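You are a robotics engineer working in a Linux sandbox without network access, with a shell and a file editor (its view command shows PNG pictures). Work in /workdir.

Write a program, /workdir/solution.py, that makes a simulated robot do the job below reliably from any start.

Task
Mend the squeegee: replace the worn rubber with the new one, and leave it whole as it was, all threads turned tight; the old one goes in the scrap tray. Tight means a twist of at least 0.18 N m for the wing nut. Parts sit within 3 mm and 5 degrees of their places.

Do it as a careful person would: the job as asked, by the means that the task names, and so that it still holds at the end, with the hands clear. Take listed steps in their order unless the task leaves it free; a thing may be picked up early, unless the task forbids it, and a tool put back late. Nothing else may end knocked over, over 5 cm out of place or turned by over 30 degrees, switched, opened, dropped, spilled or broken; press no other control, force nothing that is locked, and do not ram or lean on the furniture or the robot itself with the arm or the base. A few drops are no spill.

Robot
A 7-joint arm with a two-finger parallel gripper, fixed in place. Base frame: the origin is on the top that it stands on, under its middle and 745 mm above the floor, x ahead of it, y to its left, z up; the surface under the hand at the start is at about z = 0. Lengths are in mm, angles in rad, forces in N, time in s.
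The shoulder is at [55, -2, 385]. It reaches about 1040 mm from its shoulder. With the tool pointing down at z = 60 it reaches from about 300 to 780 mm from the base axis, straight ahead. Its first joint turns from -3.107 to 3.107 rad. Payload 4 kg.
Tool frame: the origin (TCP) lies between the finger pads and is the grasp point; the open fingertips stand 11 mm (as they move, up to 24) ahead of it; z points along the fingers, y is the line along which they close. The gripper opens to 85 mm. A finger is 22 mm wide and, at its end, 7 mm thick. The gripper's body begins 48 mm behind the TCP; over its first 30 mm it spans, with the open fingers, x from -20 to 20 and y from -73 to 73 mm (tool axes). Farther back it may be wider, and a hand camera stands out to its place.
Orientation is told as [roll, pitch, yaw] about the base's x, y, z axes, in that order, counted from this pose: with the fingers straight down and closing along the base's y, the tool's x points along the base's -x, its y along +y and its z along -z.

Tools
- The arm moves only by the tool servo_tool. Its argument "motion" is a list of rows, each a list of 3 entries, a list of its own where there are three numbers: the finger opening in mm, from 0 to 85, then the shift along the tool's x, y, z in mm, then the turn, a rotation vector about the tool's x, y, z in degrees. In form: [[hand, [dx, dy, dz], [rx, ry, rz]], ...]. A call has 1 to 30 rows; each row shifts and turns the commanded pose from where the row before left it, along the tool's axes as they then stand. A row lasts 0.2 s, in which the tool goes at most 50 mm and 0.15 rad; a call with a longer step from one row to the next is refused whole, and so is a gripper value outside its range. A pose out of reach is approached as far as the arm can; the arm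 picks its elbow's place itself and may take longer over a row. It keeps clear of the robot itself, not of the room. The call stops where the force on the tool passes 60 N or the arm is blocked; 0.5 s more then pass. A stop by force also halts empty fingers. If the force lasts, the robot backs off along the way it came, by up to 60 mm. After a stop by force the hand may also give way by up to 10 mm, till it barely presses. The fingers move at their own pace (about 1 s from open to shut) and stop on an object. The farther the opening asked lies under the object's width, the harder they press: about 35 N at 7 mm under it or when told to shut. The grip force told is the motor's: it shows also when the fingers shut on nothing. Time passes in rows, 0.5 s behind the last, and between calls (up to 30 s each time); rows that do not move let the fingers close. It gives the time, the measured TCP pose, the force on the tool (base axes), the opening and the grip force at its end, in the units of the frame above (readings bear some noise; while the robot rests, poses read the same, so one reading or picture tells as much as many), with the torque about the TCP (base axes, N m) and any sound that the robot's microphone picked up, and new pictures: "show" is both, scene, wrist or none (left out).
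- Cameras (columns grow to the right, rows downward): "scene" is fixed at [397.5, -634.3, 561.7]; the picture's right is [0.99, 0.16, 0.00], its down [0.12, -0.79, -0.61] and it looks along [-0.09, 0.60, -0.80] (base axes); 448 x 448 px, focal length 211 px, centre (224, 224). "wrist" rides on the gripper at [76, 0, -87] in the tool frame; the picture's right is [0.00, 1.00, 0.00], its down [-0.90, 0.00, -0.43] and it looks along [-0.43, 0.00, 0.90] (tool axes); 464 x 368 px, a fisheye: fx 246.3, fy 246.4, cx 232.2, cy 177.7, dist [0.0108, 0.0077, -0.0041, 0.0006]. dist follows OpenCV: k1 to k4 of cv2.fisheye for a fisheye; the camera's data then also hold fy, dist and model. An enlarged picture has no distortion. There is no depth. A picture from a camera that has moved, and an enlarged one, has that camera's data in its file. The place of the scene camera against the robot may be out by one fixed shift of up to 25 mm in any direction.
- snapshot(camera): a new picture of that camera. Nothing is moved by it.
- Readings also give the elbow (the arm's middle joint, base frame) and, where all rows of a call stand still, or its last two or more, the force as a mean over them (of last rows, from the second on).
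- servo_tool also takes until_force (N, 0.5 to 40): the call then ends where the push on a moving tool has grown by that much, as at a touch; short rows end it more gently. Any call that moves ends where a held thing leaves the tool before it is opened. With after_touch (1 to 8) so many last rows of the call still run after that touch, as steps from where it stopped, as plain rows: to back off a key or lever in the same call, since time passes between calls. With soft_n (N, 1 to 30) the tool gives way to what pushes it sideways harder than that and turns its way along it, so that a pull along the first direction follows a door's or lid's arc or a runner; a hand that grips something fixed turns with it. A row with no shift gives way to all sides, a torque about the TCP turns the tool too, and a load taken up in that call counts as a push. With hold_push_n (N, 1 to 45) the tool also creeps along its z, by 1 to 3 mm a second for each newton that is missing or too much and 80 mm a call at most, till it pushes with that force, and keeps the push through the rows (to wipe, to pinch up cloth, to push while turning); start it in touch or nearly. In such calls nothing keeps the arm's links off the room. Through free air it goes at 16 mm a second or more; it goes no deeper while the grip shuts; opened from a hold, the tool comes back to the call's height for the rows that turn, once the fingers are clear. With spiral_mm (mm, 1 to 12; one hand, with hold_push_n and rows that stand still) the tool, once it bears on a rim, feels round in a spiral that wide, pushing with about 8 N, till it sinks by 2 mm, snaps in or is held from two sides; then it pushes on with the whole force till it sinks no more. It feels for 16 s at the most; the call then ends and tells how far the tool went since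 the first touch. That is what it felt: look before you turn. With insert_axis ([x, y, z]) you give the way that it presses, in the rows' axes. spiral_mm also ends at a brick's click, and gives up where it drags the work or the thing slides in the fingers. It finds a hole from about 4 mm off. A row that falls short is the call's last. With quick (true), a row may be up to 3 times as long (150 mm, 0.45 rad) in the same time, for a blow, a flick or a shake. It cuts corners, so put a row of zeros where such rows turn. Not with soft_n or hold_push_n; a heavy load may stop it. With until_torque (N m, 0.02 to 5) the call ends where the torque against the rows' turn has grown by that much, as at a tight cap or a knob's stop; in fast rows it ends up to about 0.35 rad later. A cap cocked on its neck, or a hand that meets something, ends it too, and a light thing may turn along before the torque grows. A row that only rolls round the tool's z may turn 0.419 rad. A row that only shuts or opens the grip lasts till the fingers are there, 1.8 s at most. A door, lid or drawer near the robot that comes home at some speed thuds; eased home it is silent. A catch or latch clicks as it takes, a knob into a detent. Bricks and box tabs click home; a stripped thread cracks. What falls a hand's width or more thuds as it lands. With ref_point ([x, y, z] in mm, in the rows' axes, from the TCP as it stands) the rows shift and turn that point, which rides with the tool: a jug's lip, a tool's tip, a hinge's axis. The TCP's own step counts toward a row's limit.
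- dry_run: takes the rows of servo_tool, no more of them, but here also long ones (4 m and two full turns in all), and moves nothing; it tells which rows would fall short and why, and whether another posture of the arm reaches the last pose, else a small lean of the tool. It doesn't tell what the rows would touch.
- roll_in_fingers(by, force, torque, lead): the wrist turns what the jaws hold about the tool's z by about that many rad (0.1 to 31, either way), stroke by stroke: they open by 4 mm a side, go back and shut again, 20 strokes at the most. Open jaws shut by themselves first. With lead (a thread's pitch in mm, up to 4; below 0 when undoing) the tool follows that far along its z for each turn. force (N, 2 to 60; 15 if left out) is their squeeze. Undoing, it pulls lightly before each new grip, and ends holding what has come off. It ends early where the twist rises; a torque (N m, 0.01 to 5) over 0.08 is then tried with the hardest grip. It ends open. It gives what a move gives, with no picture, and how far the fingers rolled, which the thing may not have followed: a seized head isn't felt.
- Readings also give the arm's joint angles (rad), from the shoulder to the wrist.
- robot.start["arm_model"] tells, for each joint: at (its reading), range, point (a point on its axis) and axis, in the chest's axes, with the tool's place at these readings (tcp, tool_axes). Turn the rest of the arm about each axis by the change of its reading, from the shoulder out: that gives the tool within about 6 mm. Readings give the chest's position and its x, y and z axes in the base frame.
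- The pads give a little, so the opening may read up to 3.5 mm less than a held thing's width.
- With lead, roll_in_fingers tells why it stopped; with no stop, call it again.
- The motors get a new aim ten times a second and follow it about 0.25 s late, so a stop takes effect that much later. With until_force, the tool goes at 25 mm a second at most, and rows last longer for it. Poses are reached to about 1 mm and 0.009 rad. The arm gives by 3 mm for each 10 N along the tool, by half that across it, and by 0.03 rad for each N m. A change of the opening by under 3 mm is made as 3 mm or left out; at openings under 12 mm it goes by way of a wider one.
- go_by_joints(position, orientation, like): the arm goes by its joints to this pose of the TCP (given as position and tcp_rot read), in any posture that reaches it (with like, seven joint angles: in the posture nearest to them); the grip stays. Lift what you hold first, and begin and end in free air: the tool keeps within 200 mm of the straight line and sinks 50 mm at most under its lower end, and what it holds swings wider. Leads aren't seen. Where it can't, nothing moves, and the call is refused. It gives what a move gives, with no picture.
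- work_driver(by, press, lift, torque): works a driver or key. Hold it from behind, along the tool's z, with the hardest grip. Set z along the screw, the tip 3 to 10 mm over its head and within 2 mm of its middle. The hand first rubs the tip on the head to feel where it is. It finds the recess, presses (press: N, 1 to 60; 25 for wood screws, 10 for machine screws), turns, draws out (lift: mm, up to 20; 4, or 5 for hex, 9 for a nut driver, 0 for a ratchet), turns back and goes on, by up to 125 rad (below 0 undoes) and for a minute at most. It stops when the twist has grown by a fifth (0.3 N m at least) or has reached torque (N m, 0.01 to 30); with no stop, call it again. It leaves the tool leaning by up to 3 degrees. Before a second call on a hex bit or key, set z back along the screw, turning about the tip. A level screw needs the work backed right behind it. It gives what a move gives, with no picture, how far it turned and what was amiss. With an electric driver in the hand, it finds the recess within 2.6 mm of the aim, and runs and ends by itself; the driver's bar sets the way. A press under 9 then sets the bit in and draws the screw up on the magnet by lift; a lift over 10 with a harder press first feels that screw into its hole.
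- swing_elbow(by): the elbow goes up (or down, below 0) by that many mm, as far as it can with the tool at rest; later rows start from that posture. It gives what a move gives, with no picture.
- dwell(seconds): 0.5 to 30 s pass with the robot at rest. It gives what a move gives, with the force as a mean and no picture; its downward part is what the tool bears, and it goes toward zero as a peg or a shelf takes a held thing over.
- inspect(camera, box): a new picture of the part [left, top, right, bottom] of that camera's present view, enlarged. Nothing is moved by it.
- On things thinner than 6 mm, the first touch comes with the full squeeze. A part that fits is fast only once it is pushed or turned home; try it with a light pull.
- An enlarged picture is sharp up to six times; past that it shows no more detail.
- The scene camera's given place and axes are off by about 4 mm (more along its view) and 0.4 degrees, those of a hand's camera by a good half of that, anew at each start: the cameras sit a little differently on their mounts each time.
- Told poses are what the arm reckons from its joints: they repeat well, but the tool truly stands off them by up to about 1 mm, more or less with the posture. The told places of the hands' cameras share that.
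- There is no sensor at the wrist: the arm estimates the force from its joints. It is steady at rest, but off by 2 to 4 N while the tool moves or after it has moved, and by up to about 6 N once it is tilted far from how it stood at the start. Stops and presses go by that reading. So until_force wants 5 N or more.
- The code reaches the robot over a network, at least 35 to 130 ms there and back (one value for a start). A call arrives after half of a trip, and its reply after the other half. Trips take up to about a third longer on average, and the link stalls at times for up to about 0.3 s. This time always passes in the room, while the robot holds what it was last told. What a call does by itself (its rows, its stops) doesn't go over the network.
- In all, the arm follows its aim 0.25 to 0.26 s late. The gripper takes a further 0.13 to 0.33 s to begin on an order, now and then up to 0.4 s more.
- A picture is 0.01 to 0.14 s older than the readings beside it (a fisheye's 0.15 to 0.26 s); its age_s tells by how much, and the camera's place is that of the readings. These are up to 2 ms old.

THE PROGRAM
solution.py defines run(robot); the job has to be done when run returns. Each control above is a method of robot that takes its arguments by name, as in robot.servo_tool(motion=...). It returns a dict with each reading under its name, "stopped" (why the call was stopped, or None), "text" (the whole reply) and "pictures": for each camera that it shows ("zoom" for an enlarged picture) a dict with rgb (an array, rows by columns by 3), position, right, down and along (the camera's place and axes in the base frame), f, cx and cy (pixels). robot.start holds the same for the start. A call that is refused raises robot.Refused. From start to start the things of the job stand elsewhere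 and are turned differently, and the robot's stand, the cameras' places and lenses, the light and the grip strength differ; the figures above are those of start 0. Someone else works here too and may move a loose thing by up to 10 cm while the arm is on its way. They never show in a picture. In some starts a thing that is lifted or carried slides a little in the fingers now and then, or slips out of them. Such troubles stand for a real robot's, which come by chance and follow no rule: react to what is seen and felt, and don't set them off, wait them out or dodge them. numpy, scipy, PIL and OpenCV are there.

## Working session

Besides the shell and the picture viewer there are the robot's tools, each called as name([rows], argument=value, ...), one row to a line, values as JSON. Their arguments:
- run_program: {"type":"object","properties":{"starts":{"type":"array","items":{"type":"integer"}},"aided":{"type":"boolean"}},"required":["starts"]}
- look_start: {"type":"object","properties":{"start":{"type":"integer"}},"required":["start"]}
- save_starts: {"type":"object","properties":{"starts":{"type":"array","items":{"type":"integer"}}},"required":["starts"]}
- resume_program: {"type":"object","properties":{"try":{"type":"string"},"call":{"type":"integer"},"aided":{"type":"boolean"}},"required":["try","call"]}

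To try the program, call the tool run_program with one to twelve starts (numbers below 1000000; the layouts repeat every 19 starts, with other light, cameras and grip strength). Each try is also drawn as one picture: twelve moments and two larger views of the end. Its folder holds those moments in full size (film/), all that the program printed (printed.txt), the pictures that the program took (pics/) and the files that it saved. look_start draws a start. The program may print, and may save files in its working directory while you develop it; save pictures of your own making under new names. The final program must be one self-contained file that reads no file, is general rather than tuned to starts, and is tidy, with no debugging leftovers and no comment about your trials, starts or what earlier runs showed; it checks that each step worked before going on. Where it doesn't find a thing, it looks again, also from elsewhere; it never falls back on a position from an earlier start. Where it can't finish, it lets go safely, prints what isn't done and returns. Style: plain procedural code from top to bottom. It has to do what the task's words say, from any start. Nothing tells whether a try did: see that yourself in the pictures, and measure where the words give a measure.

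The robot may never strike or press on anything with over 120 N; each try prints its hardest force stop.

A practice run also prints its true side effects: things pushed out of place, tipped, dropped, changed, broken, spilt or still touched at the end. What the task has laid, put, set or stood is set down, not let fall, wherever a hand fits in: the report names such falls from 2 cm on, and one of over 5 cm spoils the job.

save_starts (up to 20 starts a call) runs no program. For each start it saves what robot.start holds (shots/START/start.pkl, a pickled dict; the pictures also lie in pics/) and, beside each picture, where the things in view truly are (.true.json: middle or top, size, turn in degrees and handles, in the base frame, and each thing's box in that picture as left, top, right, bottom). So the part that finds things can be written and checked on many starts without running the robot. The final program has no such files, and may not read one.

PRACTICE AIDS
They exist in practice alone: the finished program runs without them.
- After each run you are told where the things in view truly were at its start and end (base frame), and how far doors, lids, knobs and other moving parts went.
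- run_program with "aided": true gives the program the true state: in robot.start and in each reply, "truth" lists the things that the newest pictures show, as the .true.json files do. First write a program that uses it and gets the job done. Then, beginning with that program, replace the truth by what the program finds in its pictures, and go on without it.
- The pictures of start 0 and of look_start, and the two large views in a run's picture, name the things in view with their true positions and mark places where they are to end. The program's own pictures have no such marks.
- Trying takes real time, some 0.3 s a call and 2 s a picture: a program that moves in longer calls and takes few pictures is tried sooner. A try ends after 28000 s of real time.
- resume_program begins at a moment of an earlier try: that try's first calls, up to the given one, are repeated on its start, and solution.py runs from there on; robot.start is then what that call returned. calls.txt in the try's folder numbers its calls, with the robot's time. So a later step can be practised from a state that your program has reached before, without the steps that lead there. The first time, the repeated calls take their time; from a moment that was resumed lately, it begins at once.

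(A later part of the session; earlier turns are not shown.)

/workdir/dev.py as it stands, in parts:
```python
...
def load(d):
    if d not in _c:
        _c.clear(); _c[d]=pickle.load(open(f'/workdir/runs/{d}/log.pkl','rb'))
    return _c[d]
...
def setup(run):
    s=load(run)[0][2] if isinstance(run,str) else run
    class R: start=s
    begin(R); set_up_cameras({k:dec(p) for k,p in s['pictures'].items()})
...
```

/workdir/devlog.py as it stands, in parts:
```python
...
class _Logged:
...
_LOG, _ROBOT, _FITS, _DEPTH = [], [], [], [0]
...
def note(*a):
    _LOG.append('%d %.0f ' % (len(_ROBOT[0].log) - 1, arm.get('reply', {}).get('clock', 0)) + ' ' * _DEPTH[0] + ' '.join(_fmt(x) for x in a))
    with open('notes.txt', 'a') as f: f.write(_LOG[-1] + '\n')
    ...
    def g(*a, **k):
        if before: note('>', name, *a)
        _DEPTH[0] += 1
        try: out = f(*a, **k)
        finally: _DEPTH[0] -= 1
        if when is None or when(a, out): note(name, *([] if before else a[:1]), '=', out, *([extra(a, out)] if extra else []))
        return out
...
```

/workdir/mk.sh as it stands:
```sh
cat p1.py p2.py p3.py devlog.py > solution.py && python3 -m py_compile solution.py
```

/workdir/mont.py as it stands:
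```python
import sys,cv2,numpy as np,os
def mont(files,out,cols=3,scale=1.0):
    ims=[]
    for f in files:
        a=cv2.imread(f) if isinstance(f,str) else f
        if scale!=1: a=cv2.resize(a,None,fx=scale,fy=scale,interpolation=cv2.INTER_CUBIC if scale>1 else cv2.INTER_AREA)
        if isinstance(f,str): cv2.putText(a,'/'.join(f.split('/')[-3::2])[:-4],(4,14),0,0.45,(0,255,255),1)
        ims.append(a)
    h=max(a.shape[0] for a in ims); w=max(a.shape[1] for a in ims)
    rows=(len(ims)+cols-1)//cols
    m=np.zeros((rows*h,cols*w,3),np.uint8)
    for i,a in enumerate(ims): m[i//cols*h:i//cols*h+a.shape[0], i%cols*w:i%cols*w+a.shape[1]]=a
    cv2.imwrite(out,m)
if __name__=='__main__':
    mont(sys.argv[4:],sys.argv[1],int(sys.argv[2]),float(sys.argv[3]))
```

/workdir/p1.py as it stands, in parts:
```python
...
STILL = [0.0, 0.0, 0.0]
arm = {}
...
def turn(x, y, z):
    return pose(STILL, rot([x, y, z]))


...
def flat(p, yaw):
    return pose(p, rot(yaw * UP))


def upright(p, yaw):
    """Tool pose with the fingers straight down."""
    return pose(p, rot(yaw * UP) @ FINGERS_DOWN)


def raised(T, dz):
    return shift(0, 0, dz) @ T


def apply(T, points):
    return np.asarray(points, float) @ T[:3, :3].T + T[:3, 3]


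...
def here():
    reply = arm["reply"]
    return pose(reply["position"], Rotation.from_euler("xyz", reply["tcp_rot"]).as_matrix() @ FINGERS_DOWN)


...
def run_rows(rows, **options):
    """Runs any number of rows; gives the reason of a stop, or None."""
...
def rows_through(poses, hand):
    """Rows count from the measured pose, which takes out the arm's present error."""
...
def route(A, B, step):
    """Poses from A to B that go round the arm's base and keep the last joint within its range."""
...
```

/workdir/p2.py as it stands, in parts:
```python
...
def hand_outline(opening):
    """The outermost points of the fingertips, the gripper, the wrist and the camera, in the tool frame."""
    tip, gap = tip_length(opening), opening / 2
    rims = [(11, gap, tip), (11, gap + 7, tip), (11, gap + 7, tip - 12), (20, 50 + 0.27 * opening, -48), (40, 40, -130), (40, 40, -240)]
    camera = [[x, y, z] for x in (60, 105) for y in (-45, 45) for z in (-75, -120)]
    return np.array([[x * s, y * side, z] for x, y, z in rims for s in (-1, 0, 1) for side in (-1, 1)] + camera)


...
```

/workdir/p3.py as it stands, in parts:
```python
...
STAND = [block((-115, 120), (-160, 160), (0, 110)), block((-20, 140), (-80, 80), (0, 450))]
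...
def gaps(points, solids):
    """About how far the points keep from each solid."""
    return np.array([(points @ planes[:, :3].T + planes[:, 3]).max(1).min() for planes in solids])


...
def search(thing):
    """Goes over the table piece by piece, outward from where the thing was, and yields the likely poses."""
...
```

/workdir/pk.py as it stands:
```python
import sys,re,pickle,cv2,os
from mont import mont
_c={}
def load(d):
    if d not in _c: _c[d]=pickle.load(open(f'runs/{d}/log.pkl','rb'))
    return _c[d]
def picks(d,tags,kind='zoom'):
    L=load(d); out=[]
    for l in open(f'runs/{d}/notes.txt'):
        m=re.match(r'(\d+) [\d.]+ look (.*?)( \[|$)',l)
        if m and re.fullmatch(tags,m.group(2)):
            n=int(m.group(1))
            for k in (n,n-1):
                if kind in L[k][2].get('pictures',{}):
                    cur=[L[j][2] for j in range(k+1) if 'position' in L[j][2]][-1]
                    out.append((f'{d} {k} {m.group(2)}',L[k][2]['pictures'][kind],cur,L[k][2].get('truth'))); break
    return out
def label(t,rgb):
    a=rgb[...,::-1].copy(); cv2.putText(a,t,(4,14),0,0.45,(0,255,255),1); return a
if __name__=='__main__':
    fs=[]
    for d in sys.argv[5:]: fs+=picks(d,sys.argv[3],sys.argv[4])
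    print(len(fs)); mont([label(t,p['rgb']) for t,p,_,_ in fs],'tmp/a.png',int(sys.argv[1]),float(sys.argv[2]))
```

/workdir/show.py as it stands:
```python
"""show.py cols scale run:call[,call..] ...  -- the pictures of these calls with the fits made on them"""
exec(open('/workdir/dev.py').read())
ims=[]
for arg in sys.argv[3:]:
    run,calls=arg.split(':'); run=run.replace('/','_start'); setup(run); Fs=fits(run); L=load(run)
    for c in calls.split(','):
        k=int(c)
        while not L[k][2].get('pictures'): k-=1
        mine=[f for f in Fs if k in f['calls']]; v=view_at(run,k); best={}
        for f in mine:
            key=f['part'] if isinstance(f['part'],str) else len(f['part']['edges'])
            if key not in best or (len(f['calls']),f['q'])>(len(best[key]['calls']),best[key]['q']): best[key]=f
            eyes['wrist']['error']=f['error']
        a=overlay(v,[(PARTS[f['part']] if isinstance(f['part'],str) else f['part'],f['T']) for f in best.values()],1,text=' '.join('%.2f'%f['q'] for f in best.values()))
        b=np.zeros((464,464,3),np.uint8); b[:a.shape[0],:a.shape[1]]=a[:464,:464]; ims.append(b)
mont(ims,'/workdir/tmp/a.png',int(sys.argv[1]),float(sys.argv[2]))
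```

```bash
cd /workdir && cat > t11.py <<'EOF'
exec(open('/workdir/dev.py').read())
import glob
for f in sorted(glob.glob('runs/00[89]_*')):
    run=f[5:]; L=load(run); setup(run); seen=set(); low=(999,)
    for k,(n,kw,r) in enumerate(L):
        if n!='servo_tool': continue
        arm['reply']=r; T=here(); pts=apply(T,hand_outline(r['grip_width'])); g=gaps(pts,STAND)
        if "robot's body" in r['text']:
            key=tuple(np.round(T[:3,3]/8))
            if key in seen: continue
            seen.add(key); print(run,k,T[:3,3],'x',T[:3,0],'z',T[:3,2],'gaps',g,'w',r['grip_width'])
        elif g.min()<low[0]: low=(g.min(),k,T[:3,3],T[:3,0],g)
    if low[0]<70: print('   ok',run,low)
EOF
python3 t11.py; sed -n '/^6[12][0-9] /p; /^63[0-9] /p' runs/009_start2/notes.txt | cut -c1-330 | sed 's/ F \[.*//'
```

```text
   ok 008_start0 (np.float64(52.959904026698666), 43, array([  59.8, -282. ,  115. ]), array([-1.,  0.,  0.]), array([ 52.96, 128.92]))
   ok 008_start1 (np.float64(36.93907589406149), 33, array([124.4, 246.6, 116.2]), array([ 1.  ,  0.01, -0.  ]), array([36.94, 93.49]))
   ok 008_start10 (np.float64(6.847302070027354), 40, array([135.8, 212.9, 127.2]), array([ 0.97, -0.24, -0.  ]), array([ 6.85, 57.61]))
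   ok 008_start17 (np.float64(45.00578779354302), 50, array([ 148.8, -255.4,  114.6]), array([ 0.94, -0.35,  0.  ]), array([45.01, 99.96]))
   ok 008_start18 (np.float64(57.49904125390546), 49, array([ 232.3, -252.6,  117.2]), array([-0.68, -0.73,  0.  ]), array([ 57.5 , 108.14]))
   ok 008_start2 (np.float64(43.72137403643606), 33, array([203.5, 180.9, 115.9]), array([ 1.  , -0.  , -0.01]), array([63.72, 43.72]))
   ok 008_start4 (np.float64(38.87003892238104), 33, array([218. , 157.6, 140.1]), array([ 1.  ,  0.01, -0.  ]), array([77.83, 38.87]))
   ok 008_start6 (np.float64(11.645301212257792), 40, array([112.8, 215.2, 131.5]), array([ 1.  ,  0.05, -0.01]), array([11.65, 62.4 ]))
   ok 009_start0 (np.float64(52.58564133653124), 41, array([  60.4, -281.9,  114.5]), array([-1.,  0.,  0.]), array([ 52.59, 128.92]))
   ok 009_start1 (np.float64(36.89322341223357), 33, array([125.3, 246.5, 115. ]), array([ 1.,  0., -0.]), array([36.89, 93.39]))
009_start10 345 [146.9 269.7  73.4] x [-0.95  0.29 -0.1 ] z [ 0.09 -0.05 -0.99] gaps [ 42.8 122.8] w 61.2
009_start10 393 [118.7 277.2  70.8] x [-0.96  0.28 -0.09] z [ 0.08 -0.04 -1.  ] gaps [ 49.95 129.95] w 61.2
   ok 009_start10 (np.float64(30.44290437484611), 37, array([161.6, 204.1, 149.1]), array([ 1., -0.,  0.]), array([30.44, 51.14]))
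009_start2 1595 [ 83.3 220.3 112. ] x [-0.02  0.99 -0.14] z [-0.05 -0.14 -0.99] gaps [ 47.32 118.05] w 85.3
009_start2 1599 [131.9 220.3 112.2] x [-0.02  0.99 -0.14] z [-0.05 -0.15 -0.99] gaps [ 47.29 119.16] w 85.3
009_start2 1603 [173.  229.1 104.7] x [-0.12  0.99 -0.09] z [-0.03 -0.1  -0.99] gaps [ 47.2  117.21] w 85.3
009_start2 1821 [167.5 229.1 112.1] x [-0.08  0.99 -0.1 ] z [-0.03 -0.1  -0.99] gaps [ 53.47 119.21] w 85.3
009_start2 1825 [155.9 227.7 112.3] x [-0.09  0.99 -0.09] z [-0.03 -0.09 -1.  ] gaps [ 51.67 117.  ] w 85.3
009_start2 1832 [177.4 212.6 102.1] x [ 0.01  0.99 -0.14] z [-0.05 -0.14 -0.99] gaps [ 40.67 111.27] w 85.3
009_start2 1839 [171.4 228.9 103.1] x [-0.06  0.99 -0.09] z [-0.03 -0.09 -1.  ] gaps [ 49.2  118.99] w 85.3
009_start2 1844 [171.2 227.4 101.3] x [-0.06  0.99 -0.09] z [-0.03 -0.1  -0.99] gaps [ 47.76 117.63] w 85.3
009_start2 1854 [179.6 213.6  75.1] x [ 0.01  0.99 -0.14] z [-0.05 -0.14 -0.99] gaps [ 41.97 111.69] w 85.3
009_start2 1861 [170.3 242.3  75.6] x [-0.45  0.89 -0.07] z [-0.03 -0.09 -1.  ] gaps [ 36.2 116.2] w 85.3
   ok 009_start2 (np.float64(-13.330818385948191), 595, array([240.2,  93.3, 229.4]), array([-1.  , -0.  , -0.07]), array([109.8 , -13.33]))
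   ok 009_start4 (np.float64(63.97281444468712), 38, array([215.8, 217. , 114.6]), array([ 1., -0.,  0.]), array([75.44, 63.97]))
610 1138 study the new rubber = (0.89 <-91.7 -246.3 0.0 y179.8 t0.0>) err [0.4, 0.1, -0.5] yaw -0 tilt 0
616 1150 measure_squeegee model = None (0.71 [361.54, 214.76] 0.2)
616 1150 > transfer the new rubber (<0.0 0.0 24.0 y0.0 t0.0>) 4
622 1159  study the new rubber = (0.9 <-91.9 -246.3 0.0 y179.8 t0.0>) err [0.5, 0.2, -0.5] yaw -0 tilt 0
626 1167  take the new rubber = True ([-3.35, -11.0, 24.52] lean 0.16 roll 0.07 p [273.6, -20.4, 25.3]
630 1178      STOP  (out of reach, approached as far as the arm can: row 14 (row 14: joint 4 at its end (1 is at the shoulder); short by 7.0 mm and 0.0 rad)) p [266.8, 92.6, 230.9]
631 1181      STOP  (out of reach, approached as far as the arm can: row 1 (row 1: joint 4 at its end (1 is at the shoulder); short by 22.0 mm and 0.0 rad)) p [267.2, 92.6, 227.8]
631 1182  travel <-95.2 -121.0 83.3 y-180.0 t170.8> = False p [267.2, 92.6, 227.8]
633 1183       STOP stopped in row 30: the held thing left the tool; the commanded pose is now the measured on (heard: thud) p [275.4, 2.6, 428.6]
633 1190   travel <-88.1 -234.0 83.9 y-0.3 t170.9> = False p [275.4, 2.6, 428.6]
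635 1193   LOST the new rubber <-82.1 -220.8 0.0 y-145.9 t0.0>
635 1193  set_down the new rubber = False
635 1193 transfer = False
```

View /workdir/runs/009_start2/film.png

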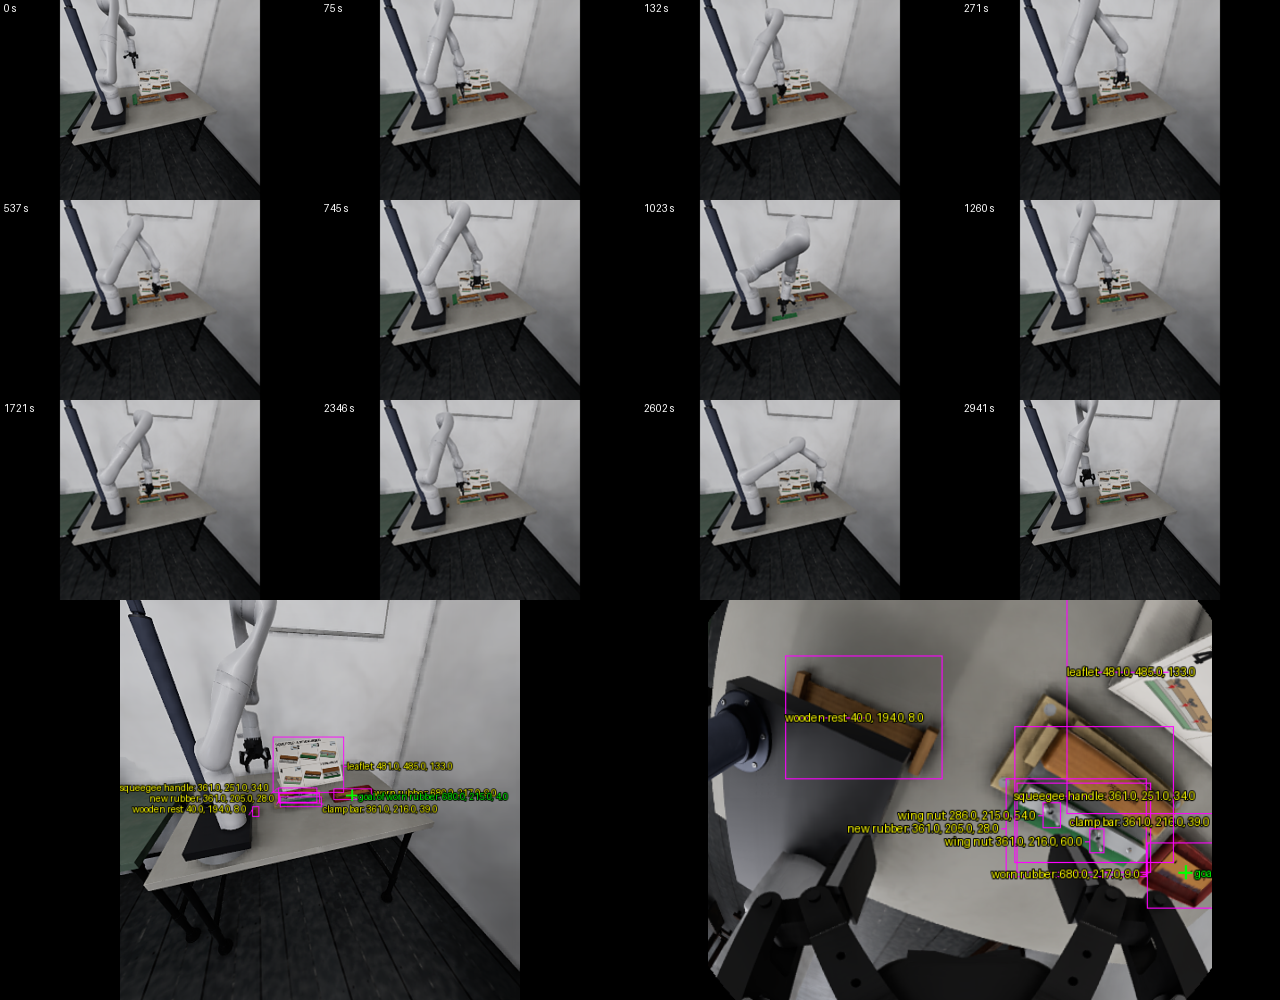

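```bash
cd /workdir && awk '$1>=478 && $1<=610' runs/009_start2/notes.txt | cut -c1-300 | sed 's/ F \[.*//; s/out of reach, approached as far as the arm can: //; s/(1 is at the shoulder)//; s/the new rubber/new/; s/; the commanded.*()//' | cut -c1-170; awk '$1>=1008 && $1<=1100' runs/009_start2/notes.txt | cut -c1-170 | head -20
```

```text
478 892 bare_place -90 = <-90.0 -246.0 0.0 y-0.0 t0.0>
484 904 measure_squeegee model = None (0.69 [361.51, 214.59] 0.15)
484 904 > transfer new (<0.0 0.0 24.0 y0.0 t0.0>) 0
490 911  study new = (0.92 <-169.1 86.4 5.7 y91.0 t19.8>) err [1.0, -0.2, -0.4] yaw 0 tilt 20
493 915      STOP stopped in row 8: the force on the tool changed by as much as was asked p [193.6, 243.1, 35.9]
495 918      STOP stopped in row 1: the held thing left the tool p [191.8, 244.0, 41.4]
497 924  take new = False ([-58.32, -11.0, 23.85] lean 0.08 roll 0.08 p [184.8, 245.9, 85.4]
497 924 transfer = False
503 929 study new = (0.92 <-171.3 86.8 5.0 y89.8 t19.7>) err [0.9, -0.0, -0.0] yaw -0 tilt 20
509 941 measure_squeegee model = None (0.7 [361.51, 214.62] 0.17)
509 941 > transfer new (<0.0 0.0 24.0 y-0.0 t0.0>) 1
515 949  study new = (0.94 <-171.1 86.7 4.8 y89.9 t20.1>) err [1.0, -0.2, -0.2] yaw 0 tilt 20
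519 957  take new = True ([-58.32, -11.0, 26.35] lean 0.08 roll 0.08 p [191.2, 242.9, 33.6]
521 959      STOP  (row 16 (row 16: joint 4 at its end ; short by 6.0 mm and 0.0 rad)) p [231.7, 92.4, 293.3]
522 963      STOP  (row 1 (row 1: joint 4 at its end ; short by 22.0 mm and 0.0 rad)) p [232.9, 92.3, 292.4]
522 964  travel <-119.0 -168.1 93.2 y88.2 t159.4> = False p [232.9, 92.3, 292.4]
527 976   check_hold new = True (0.93 [-0.79, 0.07, -2.54, 0.35, 2.16, -0.06] err [0.8, 0.5, -0.5] yaw 0 tilt 2)
530 979       STOP stopped in row 29: the force on the tool changed by as much as was asked p [329.4, -20.1, 27.1]
530 985   lower <-32.8 -234.8 27.1 y179.7 t178.2> = 0.04 p [329.4, -20.1, 27.1]
530 985  set_down new = True
532 988 transfer = False
538 998 study new = (0.89 <-91.2 -245.8 0.0 y179.8 t0.0>) err [0.1, -0.4, -0.5] yaw -0 tilt 0
544 1011 measure_squeegee model = None (0.65 [361.57, 214.66] 0.17)
544 1011 > transfer new (<0.0 -0.0 24.0 y0.0 t0.0>) 2
550 1020  study new = (0.9 <-91.5 -246.3 0.0 y179.8 t0.0>) err [-0.2, -0.9, -0.5] yaw -0 tilt 0
554 1028  take new = True ([25.0, -11.0, 25.05] lean 0.24 roll 0.08 p [246.7, -21.6, 26.3]
557 1032      STOP  (row 11 (row 11: joint 1, 4 at its end ; short by 1.0 mm and 0.052 rad)) p [266.2, 107.3, 85.4]
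558 1036      STOP  (row 4 (row 4: joint 1, 4 at its end ; short by 2.0 mm and 0.087 rad)) p [275.3, 104.6, 85.5]
558 1037  travel <-66.5 -121.0 83.9 y-180.0 t166.2> = False p [275.3, 104.6, 85.5]
562 1043   check_hold new = True (0.93 [-0.07, 0.9, -1.49, -0.08, 0.04, 0.29] err [1.1, -0.2, -0.3] yaw 0 tilt 0)
565 1046       STOP stopped in row 28: the force on the tool changed by as much as was asked p [246.5, -19.9, 26.4]
565 1052   lower <-115.8 -234.3 26.5 y-0.6 t166.3> = -0.1 p [246.5, -19.9, 26.4]
565 1052  set_down new = True
567 1054 transfer = False
573 1060 study new = (0.9 <-91.5 -245.5 0.0 y-180.0 t0.0>) err [0.7, -0.1, -0.5] yaw 0 tilt 0
579 1071 measure_squeegee model = None (0.72 [361.35, 214.67] 0.18)
579 1071 > transfer new (<0.0 0.0 24.0 y0.0 t0.0>) 3
585 1081  study new = (0.91 <-91.2 -245.4 0.0 y-180.0 t0.0>) err [0.9, -0.1, -0.5] yaw 0 tilt 0
589 1088  take new = True ([-31.68, -11.0, 23.85] lean 0.08 roll 0.08 p [303.1, -20.5, 24.5]
593 1099      STOP  (row 13 (row 13: joint 4 at its end ; short by 9.0 mm and 0.0 rad)) p [240.3, 93.6, 232.0]
594 1108      STOP  (row 1 (row 1: joint 4 at its end ; short by 22.0 mm and 0.0 rad)) p [240.4, 93.4, 229.8]
594 1108  travel <-122.9 -121.0 82.7 y-180.0 t175.4> = False p [240.4, 93.4, 229.8]
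599 1121   check_hold new = True (0.85 [-0.72, 0.57, -3.6, 0.47, 3.46, -0.36] err [0.7, 0.2, -0.2] yaw -0 tilt 4)
602 1124       STOP stopped in row 28: the force on the tool changed by as much as was asked p [303.7, -20.4, 26.1]
602 1130   lower <-57.9 -234.8 26.2 y-0.1 t172.0> = -0.13 p [303.7, -20.4, 26.1]
602 1130  set_down new = True
604 1133 transfer = False
610 1138 study new = (0.89 <-91.7 -246.3 0.0 y179.8 t0.0>) err [0.4, 0.1, -0.5] yaw -0 tilt 0
1010 1949    sight_stud a wing nut = (0.55 <0.8 0.8 60.2 y-55.0 t0.2> 0.48 <2.0 -0.1 45.0 y-0.0 t0.0>) (in hand [0.76, 0.85] err [-0.1, 2.2, 3.4] yaw 0 tilt 3)
1010 1949   unscrew a wing nut = True
1010 1949   > stand_nut a wing nut <99.0 -105.0 0.0 y-0.0 t0.0>
1011 1949        STOP stopped in row 3: the held thing left the tool; the commanded pose is now the measured one () p [406.6, 172.3, 104.0] F [-1.2, -0.6, -1.6] Tz -0.19 
1011 1950    travel <99.0 -105.0 70.0 y90.0 t180.0> = False p [406.6, 172.3, 104.0] F [-1.2, -0.6, -1.6] Tz -0.19 w 0.0 j [0.2, 0.7, -0.4, 2.1, 0.6, 0.4, 0.9]
1013 1953    LOST a wing nut <44.3 -43.1 0.0 y-69.4 t0.0>
1013 1953   stand_nut = None
1019 1958   study a wing nut = (0.17 <29.2 -33.0 0.0 y-165.2 t0.0>) err [28.5, -30.5, -55.8] yaw 70 tilt 3
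1019 1958   SEARCH a wing nut <44.3 -43.1 0.0 y-69.4 t0.0>
1022 1962   candidate <-4.6 -6.7 29.6 y126.6 t3.1>
1040 1990   study a wing nut = (0.34 <-12.6 2.9 31.5 y134.2 t13.1>) err [-12.9, 7.2, -24.5] yaw 9 tilt 3
1040 1990   candidate <-2.9 -9.1 35.1 y-179.7 t98.6>
1052 2002   study a wing nut = (0.23 <-35.2 -13.2 35.6 y1.8 t112.3>) err [39.0, -17.6, -29.9] yaw 25 tilt 3
1055 2010   candidate <-79.3 -7.7 29.0 y-22.8 t3.6>
1067 2024   study a wing nut = (0.41 <-80.7 -0.5 31.7 y155.7 t7.0>) err [-7.6, 3.9, -21.2] yaw -1 tilt 3
1067 2024   candidate <-85.0 -12.6 1.0 y-21.4 t5.9>
1073 2030   study a wing nut = (0.24 <-97.8 3.9 0.0 y161.2 t0.0>) err [-23.6, 7.9, -52.8] yaw 4 tilt 3
1079 2040   candidate <99.0 84.7 6.4 y-179.5 t93.2>
1091 2053   study a wing nut = (0.34 <114.7 79.4 10.2 y179.7 t89.6>) err [113.5, 91.5, -54.7] yaw 55 tilt 3
1091 2053   candidate <98.4 75.2 5.1 y-178.8 t96.0>
```

```bash
cd /workdir && cat > t12.py <<'EOF'
exec(open('/workdir/dev.py').read())
import glob
for run in ['009_start2','009_start10','009_start8']:
    L=load(run); J=np.array([r['joint angles']+[r['elbow'][2],k] for k,(n,kw,r) in enumerate(L) if n=='servo_tool'])
    print(run,'min',J.min(0)[:8],'max',J.max(0)[:8])
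L=load('009_start2')
for k in list(range(478,640,8))+[554,555,556,557,558]:
    r=L[k][2]
    if 'position' in r: print(k,np.array(r['position']),np.array(r['joint angles']),r['elbow'])
print(L[0][2]['arm_model']['range'], arm.get('hand_length'))
for i in range(19):
    s=pickle.load(open(f'shots/{i}/start.pkl','rb'))
    import json
    tr={}
    for f in glob.glob(f'shots/{i}/**/*.true.json',recursive=True):
        d=json.load(open(f)); 
        for x in (d if isinstance(d,list) else d.get('things',[])): tr[x['name']]=x
    print(i,[(n[:5],np.round(tr[n]['centre']).astype(int).tolist(),round(tr[n]['yaw'])) for n in ('clamp bar','new rubber','wooden rest','leaflet') if n in tr], [n for n in tr if n not in ('clamp bar','new rubber','wooden rest','leaflet','wing nut','worn rubber','scrap','scrap tray','squeegee handle')])
EOF
python3 t12.py
```

```text
009_start2 min [ -1.38  -1.24  -1.34   0.49  -1.12  -0.15  -2.   432.  ] max [  3.06   1.47   2.79   2.53   2.12   1.74   3.04 805.1 ]
009_start10 min [ -0.49   0.36  -1.76   0.5   -0.85  -0.03  -3.06 443.  ] max [  1.22   1.45   0.81   2.53   1.76   1.72   2.5  778.  ]
009_start8 min [ -0.07   0.28  -1.74   0.56  -2.24  -1.75  -2.68 382.8 ] max [  1.32   1.59   1.13   2.38   0.6    1.36   3.06 789.  ]
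486 [129.7 292.3 119.5] [ 1.08  0.61 -0.36  2.37  1.    0.26 -0.76] [179.0, 209.0, 730.1]
494 [194.2 243.1  37.8] [ 1.4   0.94 -0.08  2.42  1.94  0.45 -1.86] [123.0, 334.1, 633.0]
502 [187.1 296.4 124.5] [ 0.79  0.64 -0.5   2.3   0.98  0.36 -0.54] [240.0, 174.0, 723.1]
510 [127.3 295.5 118. ] [ 0.9   0.69 -0.62  2.36  1.23  0.42 -1.02] [229.9, 203.9, 710.9]
518 [191.6 242.9  33.4] [ 1.24  0.99 -0.3   2.42  1.9   0.64 -1.83] [180.0, 330.1, 617.0]
526 [329.3 -19.6  84.9] [ 2.65 -0.76  2.69  2.52  2.04  0.34  1.25] [322.9, -121.9, 691.0]
534 [288.1 -93.2 112.4] [ 2.44 -0.65  2.78  2.38  0.72  0.38 -0.31] [265.0, -150.0, 721.0]
542 [360.8 215.  115.9] [ 2.94 -1.24  1.78  2.15  1.41  1.22  1.26] [450.1, -67.9, 527.0]
558 [275.3 104.6  85.5] [ 3.06 -0.86  2.42  2.53  1.68  0.58 -0.49] [377.1, -10.1, 662.0]
566 [246.6 -19.9  26.4] [ 2.54 -1.09  2.55  2.47  1.67  0.58 -1.53] [376.0, -198.0, 580.9]
574 [362.2 215.  115.9] [ 3.06 -0.93  2.17  2.14  1.19  0.79 -1.69] [393.0, -12.0, 642.0]
590 [303.5 -19.9  83.1] [ 2.38 -0.95  2.27  2.48  1.53  0.69 -1.44] [318.1, -223.2, 632.1]
598 [303.3 -20.   82.6] [-0.16  0.71 -0.1   2.45  0.81  0.09 -0.74] [329.0, -48.9, 704.0]
606 [287.7 -93.3 112.5] [-0.64  0.66 -0.39  2.36  0.7   0.41 -0.36] [261.0, -158.0, 719.1]
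614 [362.2 214.4 115.3] [-0.04  0.97 -1.03  2.1   1.22  0.86  1.39] [404.0, -24.1, 626.0]
630 [266.8  92.6 230.9] [-0.11  0.08 -0.66  2.53  0.31  0.43  2.33] [88.9, -9.9, 805.1]
554 [246.7 -21.6  26.3] [ 2.43 -1.18  2.4   2.47  1.65  0.74 -1.52] [364.1, -241.0, 549.1]
555 [246.  -21.6  84.9] [ 2.36 -1.    2.25  2.49  1.35  0.75 -1.31] [321.1, -235.2, 616.0]
556 [245.5 115.   83.8] [ 2.84 -1.03  2.19  2.42  1.28  0.71 -1.71] [406.9, -93.2, 603.9]
557 [266.2 107.3  85.4] [ 3.06 -0.81  2.54  2.53  1.68  0.4  -0.87] [362.9, -7.2, 676.9]
558 [275.3 104.6  85.5] [ 3.06 -0.86  2.42  2.53  1.68  0.58 -0.49] [377.1, -10.1, 662.0]
[[-3.05433, 3.05433], [-2.19911, 2.19911], [-3.05433, 3.05433], [0.03491, 2.53073], [-3.05433, 3.05433], [-2.04204, 2.04204], [-3.05433, 3.05433]] None
0 [('clamp', [360, -235, 39], 0), ('new r', [48, -285, 14], -118), ('woode', [-1, -192, 8], 7)] []
1 [('clamp', [460, 215, 39], 0), ('new r', [179, 306, 21], 1)] []
2 [('clamp', [360, 215, 39], 0), ('new r', [200, 301, 14], 91), ('leafl', [481, 485, 133], 6)] []
3 [('clamp', [460, -135, 39], 0), ('new r', [318, -381, 5], -173), ('woode', [306, -265, 8], -31)] []
4 [('clamp', [460, 215, 39], 0), ('new r', [215, 236, 14], 80), ('woode', [90, 182, 8], -6), ('leafl', [451, 559, 133], 2)] []
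5 [('clamp', [460, 215, 39], 0), ('new r', [294, 277, 14], -81), ('woode', [140, 194, 8], 0), ('leafl', [546, 528, 133], 5)] []
6 [('clamp', [460, 215, 39], 0), ('new r', [105, 243, 21], 4), ('woode', [105, 243, 8], 4), ('leafl', [417, 443, 133], 7)] []
7 [('clamp', [460, -235, 39], 0), ('new r', [243, -351, 5], 165), ('leafl', [454, 69, 133], -13)] []
8 [('clamp', [490, 235, 39], 180), ('new r', [828, 259, 21], -160), ('leafl', [538, -99, 133], -176)] []
9 [('clamp', [410, -185, 39], 0), ('new r', [187, -309, 21], -10), ('leafl', [447, 101, 133], 4)] []
10 [('clamp', [460, 215, 39], 0), ('new r', [152, 268, 16], 163), ('woode', [132, 319, 8], -20), ('leafl', [562, 505, 133], 4)] []
11 [('clamp', [285, 360, 39], 90), ('new r', [386, 207, 5], 76), ('leafl', [-7, 455, 133], 70)] []
12 [('clamp', [460, -185, 39], 0), ('new r', [197, -297, 5], -164), ('woode', [140, -206, 8], 0)] []
13 [('clamp', [460, -235, 39], 0), ('new r', [142, -297, 21], 2), ('leafl', [593, 81, 133], 0)] []
14 [('clamp', [410, -235, 39], 0), ('new r', [188, -353, 5], 2), ('woode', [90, -256, 8], 0), ('leafl', [448, 94, 133], -7)] []
15 [('clamp', [460, -185, 39], 0), ('new r', [240, -306, 5], 175), ('woode', [140, -206, 8], 0)] []
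16 [('clamp', [490, 235, 39], -180), ('new r', [807, 277, 21], -173)] []
17 [('clamp', [460, -185, 39], 0), ('new r', [146, -267, 5], -20), ('woode', [157, -192, 8], -9)] []
18 [('clamp', [456, 124, 39], 45), ('new r', [223, -245, 7], -133)] []
```

```bash
cd /workdir && grep -i "lean\|new grip\|new down" runs/007_start6/notes.txt 2>/dev/null | cut -c1-200 | head; cat > trial.py <<'EOF'
def mend(left):
    R = arm["robot"]
    A = upright([350, 0, 300], 0.0)
    run_rows(rows_through(route(here(), A, 40), 61))
    A = upright([250, 330, 150], 0.0)
    A = upright([300, 150, 350], 0.0)
    run_rows(rows_through(route(here(), A, 40), 61))
    shown = 0
    for yaw in (0, 1.57, 3.0, -1.57):
        for lean in (0, 0.3, -0.3):
            for x in (50, 105, 150, 195):
                def P(y, z): return flat([x, y, z], yaw) @ turn(0, lean, 0) @ upright(STILL, 0)
                poses = route(here(), P(340, 200), 40)[5::6] + [P(340, 200)] + [P(y, 45) for y in range(340, 179, -10)]
                r = R.dry_run(motion=rows_through(poses, 61))
                if shown < 2: note({k: v for k, v in r.items() if k not in ('pictures', 'truth')}.keys()); _LOG.append(r['text']); open('notes.txt', 'a').write(repr({k: v for k, v in r.items() if k not in ('pictures', 'truth')}) + '\n'); shown += 1
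                open('notes.txt', 'a').write('%s %s %s n0=%d %s\n' % (yaw, lean, x, len(poses) - 17, r['text'][:400].replace('\n', ' | ')))
    r = R.dry_run(motion=rows_through([raised(here(), 10)], 61))
    open('notes.txt', 'a').write(repr({k: v for k, v in r.items() if k not in ('pictures', 'truth')}) + '\n')
EOF
sh mk.sh
```

```text
(no output)
```

run_program(starts=[6], aided=true)

```text
start 6: the program ran to its end; ended at 11 s after 52 calls; force stops 0; side effects: none; picture: runs/010_start6/film.png
truly, at the start (base frame, mm): new rubber middle [105.0, 243.0, 21.0], turned 4.0 degrees; clamp bar middle [460.0, 215.0, 39.0], turned 0.0 degrees; wing nut middle [385.0, 215.0, 54.0], turned 0.0 degrees; wing nut middle [460.0, 215.0, 54.0], turned 0.0 degrees; wing nut middle [535.0, 215.0, 54.0], turned 0.0 degrees; worn rubber middle [460.0, 204.0, 29.0], turned 0.0 degrees; scrap top [780.0, 215.0, 4.0], turned 0.0 degrees; leaflet middle [417.0, 443.0, 133.0], turned 7.0 degrees; squeegee handle middle [460.0, 250.0, 34.0], turned 0.0 degrees; wooden rest middle [105.0, 243.0, 8.0], turned 4.0 degrees
truly, at the end (base frame, mm): new rubber middle [105.0, 243.0, 21.0], turned 4.0 degrees; clamp bar middle [460.0, 215.0, 39.0], turned 0.0 degrees; wing nut middle [385.0, 215.0, 54.0], turned 0.0 degrees; wing nut middle [460.0, 215.0, 54.0], turned 0.0 degrees; wing nut middle [535.0, 215.0, 54.0], turned 0.0 degrees; worn rubber middle [460.0, 204.0, 29.0], turned 0.0 degrees; scrap top [780.0, 215.0, 4.0], turned 0.0 degrees; squeegee handle middle [460.0, 250.0, 34.0], turned 0.0 degrees; wooden rest middle [105.0, 243.0, 8.0], turned 4.0 degrees; leaflet middle [417.0, 443.0, 133.0], turned 7.0 degrees
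The squeegee is mended.
```

```bash
cd /workdir && head -c 2500 runs/010_start6/notes.txt; echo; tail -n 1 runs/010_start6/notes.txt | cut -c1-800
```

```text
3 5 dict_keys(['stopped', 'text', 'would fall short'])
{'stopped': None, 'text': "would fall short: row 10, 11, 12, 13, 14, 15, 16, 17, 18, 19 (row 10: the arm would meet the robot's body; short by 12.0 mm and 0.0 rad; no clear posture reaches the last pose from here)", 'would fall short': "row 10, 11, 12, 13, 14, 15, 16, 17, 18, 19 (row 10: the arm would meet the robot's body; short by 12.0 mm and 0.0 rad; no clear posture reaches the last pose from here)"}
0 0 50 n0=2 would fall short: row 10, 11, 12, 13, 14, 15, 16, 17, 18, 19 (row 10: the arm would meet the robot's body; short by 12.0 mm and 0.0 rad; no clear posture reaches the last pose from here)
4 5 dict_keys(['stopped', 'text', 'would fall short'])
{'stopped': None, 'text': "would fall short: row 10, 11, 12, 13, 14, 15, 16, 17, 18, 19 (row 10: the arm would meet the robot's body; short by 13.0 mm and 0.0 rad; no clear posture reaches the last pose from here)", 'would fall short': "row 10, 11, 12, 13, 14, 15, 16, 17, 18, 19 (row 10: the arm would meet the robot's body; short by 13.0 mm and 0.0 rad; no clear posture reaches the last pose from here)"}
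0 0 105 n0=2 would fall short: row 10, 11, 12, 13, 14, 15, 16, 17, 18, 19 (row 10: the arm would meet the robot's body; short by 13.0 mm and 0.0 rad; no clear posture reaches the last pose from here)
0 0 150 n0=2 would fall short: row 15, 16, 17, 18, 19 (row 15: joint 4 at its end (1 is at the shoulder); short by 5.0 mm and 0.0 rad; no clear posture reaches the last pose from here; it does with the tool turned by [-0.262, 0.0, 0.0] rad about the base axes)
0 0 195 n0=2 would fall short: row 18, 19 (row 18: joint 4 at its end (1 is at the shoulder); short by 10.0 mm and 0.0 rad; no clear posture reaches the last pose from here; it does with the tool turned by [-0.262, 0.0, 0.0] rad about the base axes)
0 0.3 50 n0=2 would fall short: row 9, 10, 11, 12, 13, 14, 15, 16, 17, 18, 19 (row 9: the arm would meet the robot's body; short by 4.0 mm and 0.0 rad; no clear posture reaches the last pose from here)
0 0.3 105 n0=2 would fall short: row 10, 11, 12, 13, 14, 15, 16, 17, 18, 19 (row 10: the arm would meet the robot's body; short by 13.0 mm and 0.0 rad; no clear posture reaches the last pose from here)
0 0.3 150 n0=2 every row is in reach
0 0.3 195 n0=2 every row is in reach
0 -0.3 50 n0=2 would fall short: row 9, 10, 11, 12, 13, 14, 15, 16, 17, 18, 19 (row 9: the arm would meet the robot's body; short by 4.0 mm and 0.0 rad; no clear posture reaches the last
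{'stopped': None, 'text': 'every row is in reach', 'every row is in reach': ''}
```

```bash
cd /workdir && python3 - <<'EOF'
import re
rows={}
for l in open('runs/010_start6/notes.txt'):
    m=re.match(r'(\S+) (\S+) (\d+) n0=(\d+) (.*)',l)
    if not m: continue
    yaw,lean,x,n0,t=m.groups()
    f=re.search(r'row (\d+): (the arm would meet|joint [\d, ]+|[a-z ]+).*?short by ([\d.]+)',t)
    s='ok' if not f else '%d%s'%(340-10*(int(f[1])-int(n0)-1)+float(f[3]),'B' if 'meet' in f[2] else 'J'+f[2][5:].strip() if 'joint' in f[2] else f[2])
    rows.setdefault((yaw,lean),[]).append(s)
for k,v in rows.items(): print(k,v)
EOF
cat runs/007_start6/notes.txt | grep -i -A6 "studs" | tail -n 12 | cut -c1-220
```

```text
('0', '0') ['282B', '283B', '225J4', '200J4']
('0', '0.3') ['284B', '283B', 'ok', 'ok']
('0', '-0.3') ['284B', '283B', '281B', '229J4']
('1.57', '0') ['235J4', '235B', '235B', '199J4']
('1.57', '0.3') ['224B', '222B', '222B', 'ok']
('1.57', '-0.3') ['326B', '328J4', '309J4', '280J4']
('3.0', '0') ['284B', '284B', '224J4', '199J4']
('3.0', '0.3') ['300B', '290B', '279B', '227J4']
('3.0', '-0.3') ['286B', '285B', 'ok', 'ok']
('-1.57', '0') ['240J4', '237J4', '234B', '199J4']
('-1.57', '0.3') ['375B', '321J4', '309J4', '285J4']
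('-1.57', '-0.3') ['224B', '224B', '224B', 'ok']
```

```bash
cd /workdir && python3 show.py 3 1.0 009/2:487,490,484,512,515,436 && echo done
```

```text
done
```

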